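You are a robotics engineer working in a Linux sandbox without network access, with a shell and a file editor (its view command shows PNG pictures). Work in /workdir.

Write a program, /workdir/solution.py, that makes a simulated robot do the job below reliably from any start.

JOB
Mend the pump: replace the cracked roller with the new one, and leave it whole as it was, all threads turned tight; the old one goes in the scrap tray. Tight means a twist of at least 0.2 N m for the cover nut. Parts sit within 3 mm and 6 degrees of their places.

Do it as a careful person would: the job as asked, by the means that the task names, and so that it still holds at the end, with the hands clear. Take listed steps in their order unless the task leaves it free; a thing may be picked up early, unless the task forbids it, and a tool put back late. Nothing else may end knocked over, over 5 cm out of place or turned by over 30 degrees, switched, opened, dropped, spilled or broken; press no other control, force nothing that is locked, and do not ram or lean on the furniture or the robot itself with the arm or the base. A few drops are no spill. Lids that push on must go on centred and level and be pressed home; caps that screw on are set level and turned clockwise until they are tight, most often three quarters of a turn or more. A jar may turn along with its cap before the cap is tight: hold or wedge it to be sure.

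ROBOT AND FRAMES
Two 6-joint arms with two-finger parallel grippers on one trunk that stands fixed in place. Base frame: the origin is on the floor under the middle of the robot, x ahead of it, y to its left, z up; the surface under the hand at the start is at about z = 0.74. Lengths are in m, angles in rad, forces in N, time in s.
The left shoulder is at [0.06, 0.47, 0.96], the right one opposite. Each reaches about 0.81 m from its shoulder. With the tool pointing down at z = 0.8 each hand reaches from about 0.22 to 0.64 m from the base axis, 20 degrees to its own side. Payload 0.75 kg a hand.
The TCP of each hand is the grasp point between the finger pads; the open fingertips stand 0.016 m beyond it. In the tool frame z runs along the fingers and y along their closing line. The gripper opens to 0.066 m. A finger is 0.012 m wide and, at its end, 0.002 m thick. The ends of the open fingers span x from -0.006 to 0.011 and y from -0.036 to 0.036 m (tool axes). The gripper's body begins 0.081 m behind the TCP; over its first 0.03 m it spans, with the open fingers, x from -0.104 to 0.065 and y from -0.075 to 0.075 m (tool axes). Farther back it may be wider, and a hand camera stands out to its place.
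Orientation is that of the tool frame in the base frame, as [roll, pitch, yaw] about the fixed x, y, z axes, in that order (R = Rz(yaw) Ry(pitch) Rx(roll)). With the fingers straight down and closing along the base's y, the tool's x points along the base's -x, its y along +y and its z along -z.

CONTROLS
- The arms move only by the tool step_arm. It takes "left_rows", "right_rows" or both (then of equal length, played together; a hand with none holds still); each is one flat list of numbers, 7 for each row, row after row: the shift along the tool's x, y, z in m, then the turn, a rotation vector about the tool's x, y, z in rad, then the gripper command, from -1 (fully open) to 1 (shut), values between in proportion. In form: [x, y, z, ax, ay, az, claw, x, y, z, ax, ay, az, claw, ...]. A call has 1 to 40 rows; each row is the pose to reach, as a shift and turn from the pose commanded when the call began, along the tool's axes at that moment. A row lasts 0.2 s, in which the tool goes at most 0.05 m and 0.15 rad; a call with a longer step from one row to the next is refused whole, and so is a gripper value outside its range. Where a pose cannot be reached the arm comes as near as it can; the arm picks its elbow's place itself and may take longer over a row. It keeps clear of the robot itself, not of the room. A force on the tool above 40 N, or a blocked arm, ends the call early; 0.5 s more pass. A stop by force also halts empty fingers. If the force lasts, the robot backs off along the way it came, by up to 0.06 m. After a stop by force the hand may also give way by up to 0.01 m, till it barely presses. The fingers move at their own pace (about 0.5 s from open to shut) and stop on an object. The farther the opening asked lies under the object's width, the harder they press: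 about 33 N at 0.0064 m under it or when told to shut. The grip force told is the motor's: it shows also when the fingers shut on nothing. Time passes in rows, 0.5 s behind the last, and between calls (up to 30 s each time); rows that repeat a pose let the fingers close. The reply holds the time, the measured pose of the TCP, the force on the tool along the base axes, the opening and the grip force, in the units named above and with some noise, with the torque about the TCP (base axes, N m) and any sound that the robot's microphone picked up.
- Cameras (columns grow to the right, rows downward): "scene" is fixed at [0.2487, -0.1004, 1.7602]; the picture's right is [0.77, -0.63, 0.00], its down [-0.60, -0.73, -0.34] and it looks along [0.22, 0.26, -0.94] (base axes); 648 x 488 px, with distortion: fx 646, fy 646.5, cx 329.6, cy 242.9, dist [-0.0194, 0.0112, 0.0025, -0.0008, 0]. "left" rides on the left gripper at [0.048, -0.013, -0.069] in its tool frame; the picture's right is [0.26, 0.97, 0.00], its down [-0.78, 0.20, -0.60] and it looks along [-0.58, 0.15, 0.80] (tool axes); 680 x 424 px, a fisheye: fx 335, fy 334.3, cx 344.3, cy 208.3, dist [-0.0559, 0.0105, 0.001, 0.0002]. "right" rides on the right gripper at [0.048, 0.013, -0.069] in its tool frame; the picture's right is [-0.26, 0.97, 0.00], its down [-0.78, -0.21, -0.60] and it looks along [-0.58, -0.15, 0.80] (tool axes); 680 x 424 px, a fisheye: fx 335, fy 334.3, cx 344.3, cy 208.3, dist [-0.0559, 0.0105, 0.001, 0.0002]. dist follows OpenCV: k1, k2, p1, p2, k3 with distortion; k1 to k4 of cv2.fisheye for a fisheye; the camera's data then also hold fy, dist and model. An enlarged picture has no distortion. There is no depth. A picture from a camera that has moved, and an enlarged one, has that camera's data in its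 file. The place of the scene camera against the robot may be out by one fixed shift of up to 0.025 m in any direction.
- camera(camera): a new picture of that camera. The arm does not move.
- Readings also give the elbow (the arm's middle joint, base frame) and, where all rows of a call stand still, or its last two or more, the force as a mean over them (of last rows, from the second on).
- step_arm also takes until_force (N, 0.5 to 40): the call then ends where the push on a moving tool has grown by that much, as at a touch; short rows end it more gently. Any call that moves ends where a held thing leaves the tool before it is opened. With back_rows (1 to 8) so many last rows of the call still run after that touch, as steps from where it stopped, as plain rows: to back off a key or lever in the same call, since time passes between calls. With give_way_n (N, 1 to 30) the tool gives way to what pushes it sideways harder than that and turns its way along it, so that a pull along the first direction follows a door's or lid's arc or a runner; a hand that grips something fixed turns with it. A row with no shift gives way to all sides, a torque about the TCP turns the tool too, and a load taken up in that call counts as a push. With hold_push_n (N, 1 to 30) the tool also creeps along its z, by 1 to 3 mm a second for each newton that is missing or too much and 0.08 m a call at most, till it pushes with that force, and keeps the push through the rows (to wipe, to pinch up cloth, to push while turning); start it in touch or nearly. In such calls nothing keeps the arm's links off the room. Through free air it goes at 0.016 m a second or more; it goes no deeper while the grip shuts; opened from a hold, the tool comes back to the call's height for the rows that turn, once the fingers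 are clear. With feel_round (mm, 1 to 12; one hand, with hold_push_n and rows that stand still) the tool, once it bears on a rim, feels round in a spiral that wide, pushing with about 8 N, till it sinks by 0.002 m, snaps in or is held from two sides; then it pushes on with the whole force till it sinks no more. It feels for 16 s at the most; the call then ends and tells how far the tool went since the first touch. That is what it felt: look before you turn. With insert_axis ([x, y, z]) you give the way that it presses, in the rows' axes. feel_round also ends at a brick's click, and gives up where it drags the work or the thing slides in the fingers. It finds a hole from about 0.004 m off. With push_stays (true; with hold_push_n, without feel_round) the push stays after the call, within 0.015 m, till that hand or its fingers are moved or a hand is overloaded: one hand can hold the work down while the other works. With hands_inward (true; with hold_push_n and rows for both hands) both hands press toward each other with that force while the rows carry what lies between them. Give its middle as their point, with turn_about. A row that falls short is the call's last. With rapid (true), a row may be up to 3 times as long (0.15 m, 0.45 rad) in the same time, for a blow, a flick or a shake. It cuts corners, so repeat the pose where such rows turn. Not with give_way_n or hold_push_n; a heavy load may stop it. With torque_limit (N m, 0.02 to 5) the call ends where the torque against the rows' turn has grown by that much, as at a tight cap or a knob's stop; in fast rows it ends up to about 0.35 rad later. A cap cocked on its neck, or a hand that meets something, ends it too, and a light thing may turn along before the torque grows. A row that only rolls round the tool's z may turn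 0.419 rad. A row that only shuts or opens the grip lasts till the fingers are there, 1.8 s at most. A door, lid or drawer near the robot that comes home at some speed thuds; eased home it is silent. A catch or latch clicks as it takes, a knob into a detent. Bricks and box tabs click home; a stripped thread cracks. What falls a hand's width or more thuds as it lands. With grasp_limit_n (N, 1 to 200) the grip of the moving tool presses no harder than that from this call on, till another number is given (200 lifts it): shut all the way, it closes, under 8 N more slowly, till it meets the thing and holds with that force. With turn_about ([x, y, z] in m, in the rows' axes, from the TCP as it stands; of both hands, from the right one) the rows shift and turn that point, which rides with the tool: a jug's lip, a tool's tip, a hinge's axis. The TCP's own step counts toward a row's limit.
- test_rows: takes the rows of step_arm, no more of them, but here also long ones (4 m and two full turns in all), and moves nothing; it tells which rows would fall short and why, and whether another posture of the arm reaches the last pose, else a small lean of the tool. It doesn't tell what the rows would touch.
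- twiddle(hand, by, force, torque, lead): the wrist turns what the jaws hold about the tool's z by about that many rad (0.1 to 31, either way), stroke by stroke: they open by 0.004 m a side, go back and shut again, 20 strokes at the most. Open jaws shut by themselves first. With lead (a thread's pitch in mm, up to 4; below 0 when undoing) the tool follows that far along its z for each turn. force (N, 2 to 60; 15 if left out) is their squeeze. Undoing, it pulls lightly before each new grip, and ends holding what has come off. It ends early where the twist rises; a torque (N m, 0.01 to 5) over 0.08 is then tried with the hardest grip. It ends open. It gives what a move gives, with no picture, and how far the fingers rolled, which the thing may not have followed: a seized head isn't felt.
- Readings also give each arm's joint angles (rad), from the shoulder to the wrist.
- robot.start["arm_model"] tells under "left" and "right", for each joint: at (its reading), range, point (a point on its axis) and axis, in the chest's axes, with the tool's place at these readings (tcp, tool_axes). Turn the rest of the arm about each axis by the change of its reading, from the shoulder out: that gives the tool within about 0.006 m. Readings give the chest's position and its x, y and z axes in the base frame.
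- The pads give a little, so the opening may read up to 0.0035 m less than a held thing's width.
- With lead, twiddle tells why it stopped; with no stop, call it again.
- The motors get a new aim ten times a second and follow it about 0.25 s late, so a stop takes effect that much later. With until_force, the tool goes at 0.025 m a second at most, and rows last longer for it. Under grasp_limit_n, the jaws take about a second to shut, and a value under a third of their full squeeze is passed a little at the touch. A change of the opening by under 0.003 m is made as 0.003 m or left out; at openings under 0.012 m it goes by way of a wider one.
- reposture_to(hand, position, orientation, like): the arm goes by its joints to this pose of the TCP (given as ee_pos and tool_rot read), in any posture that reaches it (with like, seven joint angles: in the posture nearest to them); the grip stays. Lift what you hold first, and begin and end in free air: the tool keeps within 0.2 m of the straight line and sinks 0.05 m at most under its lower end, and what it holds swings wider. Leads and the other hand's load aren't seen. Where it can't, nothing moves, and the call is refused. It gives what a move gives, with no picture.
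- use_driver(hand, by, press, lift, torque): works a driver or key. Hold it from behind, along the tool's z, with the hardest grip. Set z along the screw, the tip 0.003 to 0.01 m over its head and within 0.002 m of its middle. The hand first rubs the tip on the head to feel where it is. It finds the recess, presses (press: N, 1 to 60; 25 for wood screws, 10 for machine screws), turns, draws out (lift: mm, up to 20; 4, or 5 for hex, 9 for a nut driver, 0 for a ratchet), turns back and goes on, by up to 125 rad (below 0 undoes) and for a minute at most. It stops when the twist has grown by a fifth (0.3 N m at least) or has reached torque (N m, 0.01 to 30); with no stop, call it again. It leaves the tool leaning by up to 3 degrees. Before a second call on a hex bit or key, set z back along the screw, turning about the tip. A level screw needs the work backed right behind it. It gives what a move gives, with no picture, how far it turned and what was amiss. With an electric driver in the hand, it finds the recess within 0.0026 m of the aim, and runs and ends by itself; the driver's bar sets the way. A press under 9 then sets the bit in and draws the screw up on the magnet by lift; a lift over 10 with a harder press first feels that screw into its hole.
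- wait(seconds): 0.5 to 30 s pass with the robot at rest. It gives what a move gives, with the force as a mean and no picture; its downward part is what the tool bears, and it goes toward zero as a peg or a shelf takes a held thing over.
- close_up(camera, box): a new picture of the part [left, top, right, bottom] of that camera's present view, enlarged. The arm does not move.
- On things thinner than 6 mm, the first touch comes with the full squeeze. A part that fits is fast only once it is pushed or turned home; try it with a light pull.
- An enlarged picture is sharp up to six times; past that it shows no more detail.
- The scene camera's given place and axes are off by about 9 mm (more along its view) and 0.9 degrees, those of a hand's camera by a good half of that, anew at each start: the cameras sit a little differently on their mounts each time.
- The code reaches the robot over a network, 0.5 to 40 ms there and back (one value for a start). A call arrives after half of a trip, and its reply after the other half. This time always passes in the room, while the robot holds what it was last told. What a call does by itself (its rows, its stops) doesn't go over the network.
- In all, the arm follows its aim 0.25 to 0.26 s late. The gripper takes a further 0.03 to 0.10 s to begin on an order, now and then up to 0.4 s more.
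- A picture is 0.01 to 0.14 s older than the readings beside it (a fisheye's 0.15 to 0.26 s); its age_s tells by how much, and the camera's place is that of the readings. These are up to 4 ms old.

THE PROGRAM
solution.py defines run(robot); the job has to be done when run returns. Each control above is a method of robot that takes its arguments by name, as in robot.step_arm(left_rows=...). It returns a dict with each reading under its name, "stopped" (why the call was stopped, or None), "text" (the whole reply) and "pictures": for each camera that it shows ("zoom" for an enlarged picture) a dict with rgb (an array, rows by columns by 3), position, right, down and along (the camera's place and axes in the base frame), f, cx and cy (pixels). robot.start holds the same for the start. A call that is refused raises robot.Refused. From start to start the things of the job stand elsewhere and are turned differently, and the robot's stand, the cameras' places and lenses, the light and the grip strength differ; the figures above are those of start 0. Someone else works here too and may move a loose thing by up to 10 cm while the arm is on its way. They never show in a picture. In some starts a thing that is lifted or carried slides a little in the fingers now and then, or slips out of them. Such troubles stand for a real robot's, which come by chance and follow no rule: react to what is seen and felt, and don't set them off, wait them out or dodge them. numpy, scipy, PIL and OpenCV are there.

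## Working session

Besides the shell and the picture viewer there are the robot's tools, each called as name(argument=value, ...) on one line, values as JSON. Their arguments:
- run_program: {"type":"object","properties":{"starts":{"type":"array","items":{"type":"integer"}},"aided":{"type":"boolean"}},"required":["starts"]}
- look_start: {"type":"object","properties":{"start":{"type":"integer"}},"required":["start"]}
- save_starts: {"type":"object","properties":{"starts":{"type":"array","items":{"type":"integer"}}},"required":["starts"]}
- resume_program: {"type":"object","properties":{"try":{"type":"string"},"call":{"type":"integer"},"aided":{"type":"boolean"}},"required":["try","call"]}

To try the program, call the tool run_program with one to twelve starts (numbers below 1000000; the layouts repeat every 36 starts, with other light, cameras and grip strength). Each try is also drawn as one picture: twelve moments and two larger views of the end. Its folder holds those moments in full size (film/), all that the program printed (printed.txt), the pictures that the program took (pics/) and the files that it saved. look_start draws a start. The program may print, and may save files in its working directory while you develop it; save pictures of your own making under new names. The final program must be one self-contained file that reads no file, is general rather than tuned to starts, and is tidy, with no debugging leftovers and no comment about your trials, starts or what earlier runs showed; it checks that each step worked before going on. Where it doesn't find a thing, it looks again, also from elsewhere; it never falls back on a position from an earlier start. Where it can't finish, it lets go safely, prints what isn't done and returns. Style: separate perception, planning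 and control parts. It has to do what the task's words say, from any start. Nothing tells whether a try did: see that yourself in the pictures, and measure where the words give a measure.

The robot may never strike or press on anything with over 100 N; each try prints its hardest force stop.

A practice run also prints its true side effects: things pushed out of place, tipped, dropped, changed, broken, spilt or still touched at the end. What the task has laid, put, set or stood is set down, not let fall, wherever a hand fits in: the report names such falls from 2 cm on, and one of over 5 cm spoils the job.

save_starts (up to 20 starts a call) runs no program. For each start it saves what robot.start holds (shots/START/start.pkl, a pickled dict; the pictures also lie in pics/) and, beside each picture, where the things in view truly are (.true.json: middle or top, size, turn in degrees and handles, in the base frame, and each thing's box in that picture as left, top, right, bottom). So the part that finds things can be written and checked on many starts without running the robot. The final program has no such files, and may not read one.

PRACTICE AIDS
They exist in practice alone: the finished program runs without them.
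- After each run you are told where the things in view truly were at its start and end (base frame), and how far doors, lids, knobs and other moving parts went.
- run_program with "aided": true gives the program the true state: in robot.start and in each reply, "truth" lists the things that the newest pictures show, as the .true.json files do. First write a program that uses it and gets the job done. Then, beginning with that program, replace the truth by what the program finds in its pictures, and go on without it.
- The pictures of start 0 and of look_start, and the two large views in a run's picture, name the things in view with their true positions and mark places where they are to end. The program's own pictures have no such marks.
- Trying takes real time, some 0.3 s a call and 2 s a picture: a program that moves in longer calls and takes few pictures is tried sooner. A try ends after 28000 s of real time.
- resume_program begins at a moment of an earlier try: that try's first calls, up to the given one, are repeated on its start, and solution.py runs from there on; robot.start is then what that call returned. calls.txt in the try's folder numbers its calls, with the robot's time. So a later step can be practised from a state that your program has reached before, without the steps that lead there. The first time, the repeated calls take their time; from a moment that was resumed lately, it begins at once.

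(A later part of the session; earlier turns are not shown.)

View /workdir/m.png

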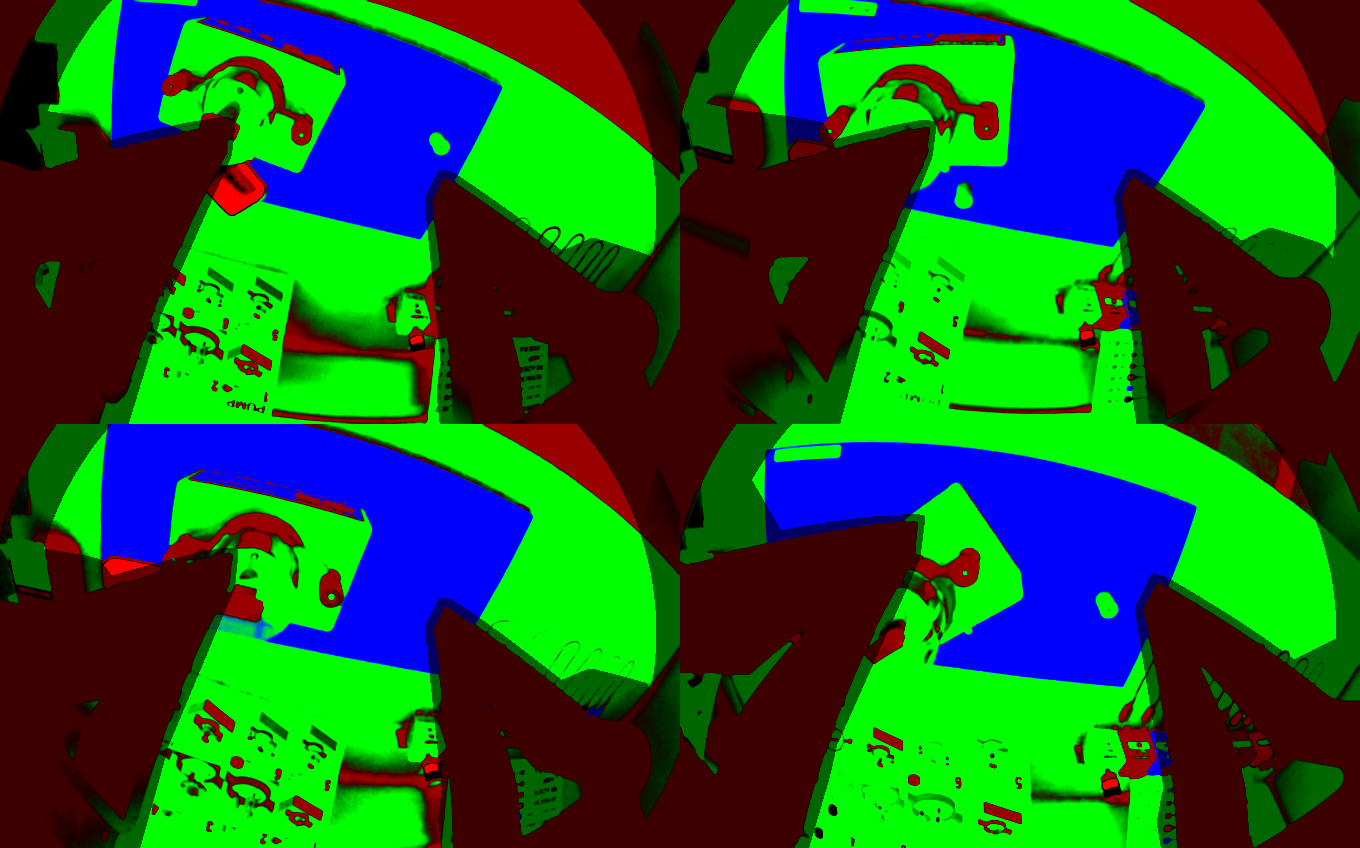

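```bash
cd /workdir; ls -la . src dev; wc -l src/*
```

```text
.:
total 384
drwxr-xr-x  8 agent agent   4096 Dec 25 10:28 .
drwxr-xr-x 22 root  root    4096 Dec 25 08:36 ..
-rw-r--r--  1 agent agent    220 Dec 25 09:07 build.py
drwxr-xr-x  2 agent agent   4096 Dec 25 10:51 dev
-rw-r--r--  1 agent agent    880 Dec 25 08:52 lay.py
-rw-r--r--  1 agent agent    212 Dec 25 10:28 lg.sh
-rw-r--r--  1 agent agent 294191 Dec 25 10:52 m.png
-rw-r--r--  1 agent agent    685 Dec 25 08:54 mont.py
drwxr-xr-x  2 agent agent   4096 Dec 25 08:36 pics
drwxr-xr-x 27 agent agent   4096 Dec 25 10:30 runs
drwxr-xr-x 38 agent agent   4096 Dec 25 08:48 shots
-rw-r--r--  1 agent agent  39694 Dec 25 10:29 solution.py
drwxr-xr-x  2 agent agent   4096 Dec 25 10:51 src
drwxr-xr-x  3 agent agent   4096 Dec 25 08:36 start0

dev:
total 240
drwxr-xr-x 2 agent agent   4096 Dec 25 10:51 .
drwxr-xr-x 8 agent agent   4096 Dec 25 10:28 ..
-rw-r--r-- 1 agent agent   2679 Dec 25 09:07 ba.py
-rw-r--r-- 1 agent agent 123603 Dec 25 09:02 ba1.pkl
-rw-r--r-- 1 agent agent   1230 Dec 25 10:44 lib.py
-rw-r--r-- 1 agent agent   1646 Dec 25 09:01 t1.py
-rw-r--r-- 1 agent agent    769 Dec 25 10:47 t10.py
-rw-r--r-- 1 agent agent   1525 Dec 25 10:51 t11.py
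-rw-r--r-- 1 agent agent   1920 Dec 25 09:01 t2.py
-rw-r--r-- 1 agent agent   2159 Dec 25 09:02 t3.py
-rw-r--r-- 1 agent agent    772 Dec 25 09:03 t4.py
-rw-r--r-- 1 agent agent   2067 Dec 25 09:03 t5.py
-rw-r--r-- 1 agent agent    878 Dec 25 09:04 t6.py
-rw-r--r-- 1 agent agent    713 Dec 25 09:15 t7.py
-rw-r--r-- 1 agent agent   1398 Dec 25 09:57 t8.py
-rw-r--r-- 1 agent agent    685 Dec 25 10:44 t9.py
-rw-r--r-- 1 agent agent    826 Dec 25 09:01 viz.py
-rw-r--r-- 1 agent agent    932 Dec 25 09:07 x1.py
-rw-r--r-- 1 agent agent    900 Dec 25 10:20 x10.py
-rw-r--r-- 1 agent agent   1302 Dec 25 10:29 x11.py
-rw-r--r-- 1 agent agent   1128 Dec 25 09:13 x2.py
-rw-r--r-- 1 agent agent   1043 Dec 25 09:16 x3.py
-rw-r--r-- 1 agent agent   1314 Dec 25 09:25 x4.py
-rw-r--r-- 1 agent agent    794 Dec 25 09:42 x5.py
-rw-r--r-- 1 agent agent    577 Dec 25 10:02 x6.py
-rw-r--r-- 1 agent agent    661 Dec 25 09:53 x7.py
-rw-r--r-- 1 agent agent   1073 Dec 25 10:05 x8.py
-rw-r--r-- 1 agent agent    644 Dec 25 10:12 x9.py
-rw-r--r-- 1 agent agent   6672 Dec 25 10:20 x_base.py

src:
total 64
drwxr-xr-x 2 agent agent  4096 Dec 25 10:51 .
drwxr-xr-x 8 agent agent  4096 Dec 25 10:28 ..
-rw-r--r-- 1 agent agent  2595 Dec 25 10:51 a_geometry.py
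-rw-r--r-- 1 agent agent  2565 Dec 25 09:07 a_kin.py
-rw-r--r-- 1 agent agent 13806 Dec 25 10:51 b_shapes.py
-rw-r--r-- 1 agent agent  9414 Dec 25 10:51 c_fit.py
-rw-r--r-- 1 agent agent  4336 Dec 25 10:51 c_search.py
-rw-r--r-- 1 agent agent  3509 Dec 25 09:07 d_calib.py
-rw-r--r-- 1 agent agent  5547 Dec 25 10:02 g_arm.py
   96 src/a_geometry.py
   57 src/a_kin.py
  298 src/b_shapes.py
  194 src/c_fit.py
   80 src/c_search.py
   70 src/d_calib.py
  115 src/g_arm.py
  910 total
```

```bash
cd /workdir; cat src/a_geometry.py src/a_kin.py src/b_shapes.py
```

```text
"""Mend the dosing pump: swap the cracked roller for the new one and close the pump up again.

Parts of the program: geometry, shapes of the things, perception, planning, control, the job.
All poses are in the base frame as the working arm reads it. The hand camera tells where the
pump and the parts lie in that frame, afresh at every place, which cancels the arm's own errors.
"""
import math
from dataclasses import dataclass, field, replace

import cv2
import numpy as np
from scipy import ndimage
from scipy.spatial import ConvexHull
from scipy.spatial.transform import Rotation

# ============================================================================ geometry

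MM = 0.001
DEG = math.pi / 180
UP = np.array([0.0, 0.0, 1.0])
FINGERS_DOWN = np.diag([-1.0, 1.0, -1.0])


def unit(v):
    v = np.asarray(v, float)
    return v / np.maximum(np.linalg.norm(v, axis=-1, keepdims=True), 1e-12)


def norm(v):
    return float(np.linalg.norm(v))


def wrap(angle, period=2 * math.pi):
    return (angle + period / 2) % period - period / 2


def ramp(values, low, high):
    return np.clip((values - low) / (high - low), 0, 1)


def circle(radius, count, first=0.0):
    angles = first + np.arange(count) * 2 * math.pi / count
    return radius * np.column_stack([np.cos(angles), np.sin(angles)])


def rot(vector):
    return Rotation.from_rotvec(np.asarray(vector, float)).as_matrix()


def rot_z(angle):
    return rot(UP * angle)


def rotvec(matrix):
    return Rotation.from_matrix(matrix).as_rotvec()


def swing(a, b):
    """The smallest rotation that takes direction a to direction b."""
    axis = np.cross(a, b)
    return rot(unit(axis) * math.atan2(norm(axis), float(np.dot(a, b))))


def angle_between(a, b):
    return math.atan2(norm(np.cross(a, b)), float(np.dot(a, b)))


class Pose:
    """A rigid transform: place p and axes R."""

    def __init__(self, p=(0, 0, 0), R=np.eye(3)):
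        self.p, self.R = np.array(p, float), np.array(R, float)

    def __matmul__(self, other):
        return Pose(self.R @ other.p + self.p, self.R @ other.R)

    def __call__(self, points):
        return np.asarray(points, float) @ self.R.T + self.p

    def inverse(self):
        return Pose(-self.R.T @ self.p, self.R.T)

    def shifted(self, shift):
        return Pose(self.p + shift, self.R)

    def turned(self, vector, about):
        turn = rot(vector)
        return Pose(about + turn @ (self.p - about), turn @ self.R)

    @property
    def axis(self):
        return self.R[:, 2]

    @property
    def yaw(self):
        return math.atan2(self.R[1, 0], self.R[0, 0])


class Chain:
    """The kinematics of one arm, from the model that the robot gives."""

    def __init__(self, model, chest):
        self.used = [j for j, axis in enumerate(model["axis"]) if norm(axis) > 0]
        self.at = np.array(model["at"])[self.used]
        self.range = np.array(model["range"])[self.used]
        self.points = chest(np.array(model["point"])[self.used])
        self.axes = unit(np.array(model["axis"])[self.used] @ chest.R.T)
        self.tool = chest @ Pose(model["tcp"], rot(rotvec(np.array(model["tool_axes"]).T)))
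        self.shoulder = self.points[1]
        self.reach = norm(self.points[2] - self.points[1]) + norm(self.points[4] - self.points[2])
        self.wrist_length = norm(self.tool.p - self.points[4])

    def forward(self, q):
        """The tool's pose and the Jacobian (shift, turn) at joint angles q."""
        turns = Rotation.from_rotvec(self.axes * (q - self.at)[:, None]).as_matrix()
        p, R, points, axes = np.zeros(3), np.eye(3), [], []
        for point, axis, turn in zip(self.points, self.axes, turns):
            points.append(R @ point + p)
            axes.append(R @ axis)
            p, R = p + R @ (point - turn @ point), R @ turn
        pose = Pose(p, R) @ self.tool
        return pose, np.vstack([np.cross(axes, pose.p - np.array(points)).T, np.array(axes).T])

    def inverse(self, target, q):
        """The joint angles near q that give the pose, or come nearest to it."""
        for _ in range(30):
            pose, jacobian = self.forward(q)
            miss = difference(target, pose)
            if np.abs(miss).max() < 1e-6:
                break
            damping = 1e-7 + 0.05 * miss[:3] @ miss[:3]
            step = np.linalg.solve(jacobian.T @ jacobian + damping * np.eye(6), jacobian.T @ miss)
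            q = q + step / max(1.0, np.abs(step).max() / 0.4)
        return q

    def spare_reach(self, pose):
        """How much farther from the shoulder the wrist could go."""
        return self.reach - norm(pose.p - self.wrist_length * pose.axis - self.shoulder)


def difference(a, b):
    """Shift and turn that take pose b to pose a."""
    return np.concatenate([a.p - b.p, rotvec(a.R @ b.R.T)])


def nudged(pose, change, pivot):
    return pose.turned(change[3:], pivot).shifted(change[:3])


def spread(shift, turn, axes=np.eye(3)):
    """A covariance of shift and turn from their sizes along and about the given axes."""
    frame = np.kron(np.eye(2), axes)
    return frame @ np.diag(np.concatenate([np.ones(3) * shift, np.ones(3) * turn]) ** 2) @ frame.T


# ============================================================================ shapes of the things

COLOURS = {
    "board": (65, 100, 135), "white": (200, 197, 182), "dark": (62, 62, 62), "black": (42, 42, 42),
    "red": (150, 55, 50), "steel": (140, 148, 152), "roller": (185, 185, 178), "brown": (100, 72, 48),
    "yellow": (170, 135, 15), "tube": (170, 160, 130), "hole": (25, 25, 25), "unknown": (0, 0, 0),
    "glass": (0, 0, 0),
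}
MATERIALS = list(COLOURS)
PALETTE = np.array([COLOURS[name] for name in MATERIALS], float)


@dataclass(frozen=True)
class Prism:
    """An upright prism with round corners (a cylinder where half is zero), in mm."""
    colour: str
    radius: float
    bottom: float
    top: float
    at: tuple = (0.0, 0.0)
    half: tuple = (0.0, 0.0)
    fillet: float = 0.0
    bore: float = 0.0
    weight: float = 1.0
    spacing: float = 2.0

    def moved(self, x, y, z):
        return replace(self, at=(self.at[0] + x, self.at[1] + y), bottom=self.bottom + z, top=self.top + z)

    def distance(self, points):
        """How far points lie outside the cross-section."""
        beyond = np.abs(points[..., :2] - self.at) - self.half
        return np.linalg.norm(np.maximum(beyond, 0), axis=-1) + np.minimum(beyond.max(axis=-1), 0) - self.radius

    def skin(self):
        flat = self.outline(self.radius)[0]
        return np.vstack([np.column_stack([flat, np.full(len(flat), z)]) for z in (self.bottom, self.top)])

    def outline(self, radius):
        """Points round the cross-section, and their outward normals."""
        a, b = self.half
        count = max(5, int(self.radius * math.pi / 2 / self.spacing))
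        points, normals = [], []
        for k, corner in enumerate(np.array([(a, b), (-a, b), (-a, -b), (a, -b)])):
            angles = (k + (np.arange(count) + 0.5) / count) * math.pi / 2
            arc = np.column_stack([np.cos(angles), np.sin(angles)])
            points.append(corner + radius * arc)
            normals.append(arc)
            side = np.round([-math.sin(k * math.pi / 2), math.cos(k * math.pi / 2)])
            steps = np.arange(self.spacing / 2, 2 * (b if k % 2 else a), self.spacing)
            points.append(corner + radius * side + np.outer(steps, [-side[1], side[0]]))
            normals.append(np.tile(side, (len(steps), 1)))
        return np.vstack(points) + self.at, np.vstack(normals)

    def edges(self, eye):
        """The contour as seen from eye: points, outward normals and whether each rims the bore."""
        points, normals = [], []
        flat, out = self.outline(self.radius - self.fillet)
        for level, sign in ((self.top - self.fillet, 1), (self.bottom + self.fillet, -1)):
            across = np.sum((eye[:2] - flat) * out, axis=1)
            along = sign * (eye[2] - level)
            spread = np.arccos(np.clip(self.fillet / np.hypot(across, along), -1, 1))
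            for side in (1, -1):
                phi = wrap(np.arctan2(along, across) + side * spread)
                ok = (phi >= 0) & (phi <= math.pi / 2)
                n = np.column_stack([out[ok] * np.cos(phi[ok])[:, None], sign * np.sin(phi[ok])])
                points.append(np.column_stack([flat[ok], np.full(ok.sum(), level)]) + self.fillet * n)
                normals.append(n)
        levels = np.arange(self.bottom + self.fillet + 0.75, self.top - self.fillet - 0.5, self.spacing)
        for signs in np.array([(1, 1), (-1, 1), (-1, -1), (1, -1)]):
            centre = signs * self.half + self.at
            to_eye = eye[:2] - centre
            if norm(to_eye) > self.radius:
                for side in (1, -1):
                    phi = math.atan2(to_eye[1], to_eye[0]) + side * math.acos(self.radius / norm(to_eye))
                    n = np.array([math.cos(phi), math.sin(phi), 0.0])
                    if np.all(n[:2] * signs >= 0):
                        points.append(np.append(centre, 0) + self.radius * n + np.outer(levels, UP))
                        normals.append(np.tile(n, (len(levels), 1)))
        outer = sum(map(len, points))
        if self.bore and not self.bottom <= eye[2] <= self.top:
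            flat, out = self.outline(self.bore)
            rim = np.column_stack([flat, np.full(len(flat), self.top if eye[2] > self.top else self.bottom)])
            out = np.column_stack([out, np.zeros(len(out))])
            n = unit(np.cross(np.cross(UP, out), eye - rim))
            points.append(rim)
            normals.append(-n * np.sign(np.sum(n * out, axis=1))[:, None])
        points = np.vstack(points)
        return points, np.vstack(normals), np.arange(len(points)) >= outer

    def hit(self, eye, rays):
        """How far along each ray it is first met (inf if never)."""
        start = eye - (*self.at, (self.top + self.bottom) / 2)
        size = np.array([self.half[0] + self.radius, self.half[1] + self.radius, (self.top - self.bottom) / 2])
        size = size - 0.15 * self.fillet
        safe = np.where(np.abs(rays) < 1e-9, 1e-9, rays)
        first, second = (-size - start) / safe, (size - start) / safe
        enter, leave = np.minimum(first, second).max(axis=1), np.maximum(first, second).min(axis=1)
        if self.half == (0.0, 0.0):
            a = np.sum(safe[:, :2] ** 2, axis=1)
            middle = -(safe[:, :2] @ start[:2]) / a
            gap = start[:2] @ start[:2] / a - middle ** 2
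            width = np.sqrt(np.maximum(self.radius ** 2 / a - gap, 0))
            enter, leave = np.maximum(enter, middle - width), np.minimum(leave, middle + width)
            width = np.sqrt(np.maximum(self.bore ** 2 / a - gap, 0))
            enter = np.where(np.abs(enter - middle) < width, middle + width, enter)
        return np.where((enter < leave) & (enter > 0), enter, np.inf)


class Hull:
    """A convex solid, in mm, that only hides things."""
    colour, weight = "unknown", 0.0

    def __init__(self, corners):
        self.corners = np.array(corners, float)
        self.planes = np.unique(ConvexHull(corners).equations.round(6), axis=0)

    def skin(self):
        return np.linspace(self.corners[:, None], self.corners, 12).reshape(-1, 3)

    def hit(self, eye, rays):
        slope = rays @ self.planes[:, :3].T
        slope = np.where(np.abs(slope) < 1e-9, 1e-9, slope)
        t = -(self.planes[:, :3] @ eye + self.planes[:, 3]) / slope
        enter = np.where(slope < 0, t, -np.inf).max(axis=1)
        leave = np.where(slope > 0, t, np.inf).min(axis=1)
        return np.where((enter < leave) & (leave > 0), np.maximum(enter, 0), np.inf)


@dataclass(frozen=True)
class Ridge:
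    """A straight contour, in mm, with the solid on the side away from outward."""
    start: tuple
    end: tuple
    outward: tuple
    colour: str = "black"
    weight: float = 1.0

    def edges(self, eye):
        start, end = np.array(self.start, float), np.array(self.end, float)
        points = np.linspace(start, end, max(6, int(norm(end - start) / 0.7)))[1:-1]
        n = unit(np.cross(end - start, eye - points))
        return points, n * np.sign(n @ self.outward)[:, None], np.zeros(len(points), bool)

    def hit(self, eye, rays):
        return np.full(len(rays), np.inf)


@dataclass(frozen=True)
class Rim:
    """A level circle, in mm, that is lighter (shade 1) or darker (shade -1) inside than outside."""
    radius: float
    level: float
    shade: int
    at: tuple = (0.0, 0.0)
    near_side_only: bool = False
    colour: str = "hole"
    weight: float = 1.0

    def moved(self, x, y, z):
        return replace(self, at=(self.at[0] + x, self.at[1] + y), level=self.level + z)

    def edges(self, eye):
        out = circle(1.0, int(6 * self.radius))
        points = np.column_stack([self.radius * out + self.at, np.full(len(out), self.level)])
        out = np.column_stack([out, np.zeros(len(out))])
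        n = unit(np.cross(np.cross(UP, out), eye - points))
        n *= np.sign(np.sum(n * out, axis=1))[:, None]
        shown = (np.sum(unit(eye - points) * out, axis=1) > 0.1) | (not self.near_side_only)
        return points[shown], n[shown], np.zeros(shown.sum(), bool)

    def hit(self, eye, rays):
        return np.full(len(rays), np.inf)


@dataclass
class Body:
    """Solids that move together; the pose is in m."""
    solids: list
    pose: Pose = field(default_factory=Pose)


@dataclass(frozen=True)
class Probe:
    """Points, in mm, that show a tint (sign 1) or do not (sign -1) at one of some heights."""
    tint: str
    sign: int
    heights: tuple
    points: np.ndarray


@dataclass(frozen=True, eq=False)
class Kind:
    """What a thing looks like and how it is held. Its origin is the middle of its foot; sizes in mm."""
    solids: list
    probes: list
    symmetry: float = 0.0
    width: float = 0.0
    grip_level: float = 0.0

    @property
    def prisms(self):
        return [solid for solid in self.solids if isinstance(solid, Prism)]

    @property
    def radius(self):
        return max(norm(np.abs(solid.at) + solid.half) + solid.radius for solid in self.prisms)

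    @property
    def height(self):
        return max(solid.top for solid in self.prisms)


def mirrored(*points):
    return np.array([(sx * x, sy * y) for x, y in points for sx in (1, -1) for sy in (1, -1)], float)


def disc_probes(tint, inner, outer, top):
    return [Probe(tint, 1, (top,), np.vstack([circle(radius, 12) for radius in inner])),
            Probe(tint, -1, (0, top), circle(outer, 16))]


def roller_kind(colour, tint):
    return Kind([Prism(colour, 11, 0, 30, spacing=1), Rim(4.3, 30, -1), Rim(11, 30, 1, near_side_only=True)],
                disc_probes(tint, (7.5,), 16, 30), width=21, grip_level=32)


STUD_X, STUD_TOP, PIN_TOP, SHAFT_TOP = 82.0, 112.0, 119.0, 143.0
PINS = circle(25.0, 3, 270 * DEG)

DRIVE = Kind(
    [Prism("white", 6, 3, 75, half=(99, 64), fillet=6, spacing=3), Prism("dark", 52.9, 75, 94.8, bore=42),
     Prism("tube", 41, 75, 88, bore=36.5, weight=0), Prism("steel", 36, 75, 82, weight=0),
     Prism("steel", 4, 82, SHAFT_TOP, weight=0),
     *(solid for side in (1, -1) for solid in (
         Prism("dark", 0.01, 75, 94, at=(side * 62, 0), half=(12, 7.87)),
         Prism("dark", 11.9, 75, 94.8, at=(side * STUD_X, 0)),
         Prism("steel", 3, 95, STUD_TOP, at=(side * STUD_X, 0), weight=0),
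         Prism("tube", 3, 82, 88, at=(side * 39, 54), half=(0, 20), weight=0)))],
    [Probe("light", 1, (75,), mirrored((92, 57), (92, 35), (65, 57), (70, 40), (30, 60))),
     Probe("dark", 1, (95,), np.vstack([mirrored((82, 5), (66, 0)), circle(48, 12)])),
     Probe("board", 1, (0, 75), mirrored((118, 20), (118, 60), (95, 83), (55, 83), (20, 83)))],
    symmetry=math.pi)
NUT = Kind([Prism("black", 12.72, 4.6, 15.3, spacing=1), Prism("black", 8, 0, 4.6, weight=0)],
           disc_probes("dark", (8,), 18, 15), width=24, grip_level=22.5)
CAP = Kind([Prism("red", 11.9, 0, 16.2, fillet=1.5, spacing=1)],
           disc_probes("red", (3, 8), 17, 16), width=23, grip_level=19)
PLATE = Kind([Prism("steel", 33, 0, 4, spacing=1.5), Prism("steel", 11, 4, 21, weight=0), Rim(4.7, 21, -1),
              *(Rim(4, 4, -1, tuple(pin)) for pin in PINS)],
             disc_probes("light", (17, 28), 39, 4), symmetry=120 * DEG, width=21, grip_level=23)
COVER = Kind([Prism("black", 3.1, 61.2, 79.2, half=(16.76, 3.83), fillet=3.1, spacing=1),
              Prism("glass", 47, 5, 61, weight=0),
              *(Prism("glass", 53 - abs(x) / 2, 0, 5, at=(x, 0), weight=0) for x in (-82, -55, -28, 0, 28, 55, 82))],
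             [Probe("dark", 1, (78,), mirrored((3, 3), (9, 3), (15, 3))),
              Probe("dark", -1, (61, 79), mirrored((26, 3), (5, 13), (16, 13)))],
             symmetry=math.pi, width=13, grip_level=83)
ROLLER = roller_kind("roller", "light")
CRACKED_ROLLER = roller_kind("brown", "brown")
TRAY = Kind([Prism("yellow", 8, 0, 26, half=(42, 32))],
            [Probe("yellow", 1, (4, 26), mirrored((44, 12), (44, 32), (25, 34), (8, 34), (20, 20))),
             Probe("yellow", -1, (0, 26), mirrored((57, 12), (57, 32), (38, 47), (12, 47)))],
            symmetry=math.pi)
TRAY_FLOOR = 4.0


def finger_ridges(opening):
    """The contours of the two fingertips, in the tool frame."""
    y = opening / MM / 2 - 0.07
    return [ridge for s in (1, -1) for ridge in (
        Ridge((8.24, s * y, 16), (-0.69, s * y, 16), (0, -s, 1)),
        Ridge((-1.55, s * (y + 0.1), 15), (-9.76, s * (y + 2.3), -8), (-1, -s, 0)),
        Ridge((8.94, s * (y + 2.33), 15), (12.34, s * (y + 9.59), -2), (1, s * 0.2, 1)))]


def finger_hulls(opening, margin=0.8):
    """The room that the two fingers take up, in the tool frame."""
    y, m = opening / MM / 2, margin
    tip = [(x, dy, 16 + m) for x in (-1.2 - m, 8.7 + m) for dy in (-m, 2 + m)]
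    waist = [(x, dy, -32) for x in (-19 - m, 18.4 + m) for dy in (4.5 - m, 22.7 + m)]
    root = [(x, dy, z) for x in (-28, 32) for dy in (6, 32) for z in (-38, -75)]
    return [Hull([(x, s * (y + dy), z) for x, dy, z in corners])
            for s in (1, -1) for corners in (tip + waist, waist + root)]


def hand_points(opening):
    """Points on the fingers, the gripper's body and its camera, in the tool frame (m)."""
    depths, points = (0, 25, 45, 55, 70), []
    for depth in range(0, 81, 8):
        near, far, thick = (np.interp(depth, depths, sizes) for sizes in (
            (9, 14, 18, 23, 28), (-1, -10, -19.5, -23, -28), (2, 13, 22, 25.5, 27)))
        points += [(x, s * (opening / MM / 2 + y), 16 - depth) for x in np.linspace(far, near, 5)
                   for y in (0.096 * depth, thick) for s in (1, -1)]
    points += [(x, y, -81) for x in np.linspace(-104, 65, 12) for y in np.linspace(-75, 75, 10)]
    points += [(x, y, -72) for x in (-28, 0, 28) for y in np.linspace(-75, 75, 10)]
    points += [(x, y, -62) for x in (40, 60) for y in (-24, 0, 24)]
    return np.array(points) * MM
```

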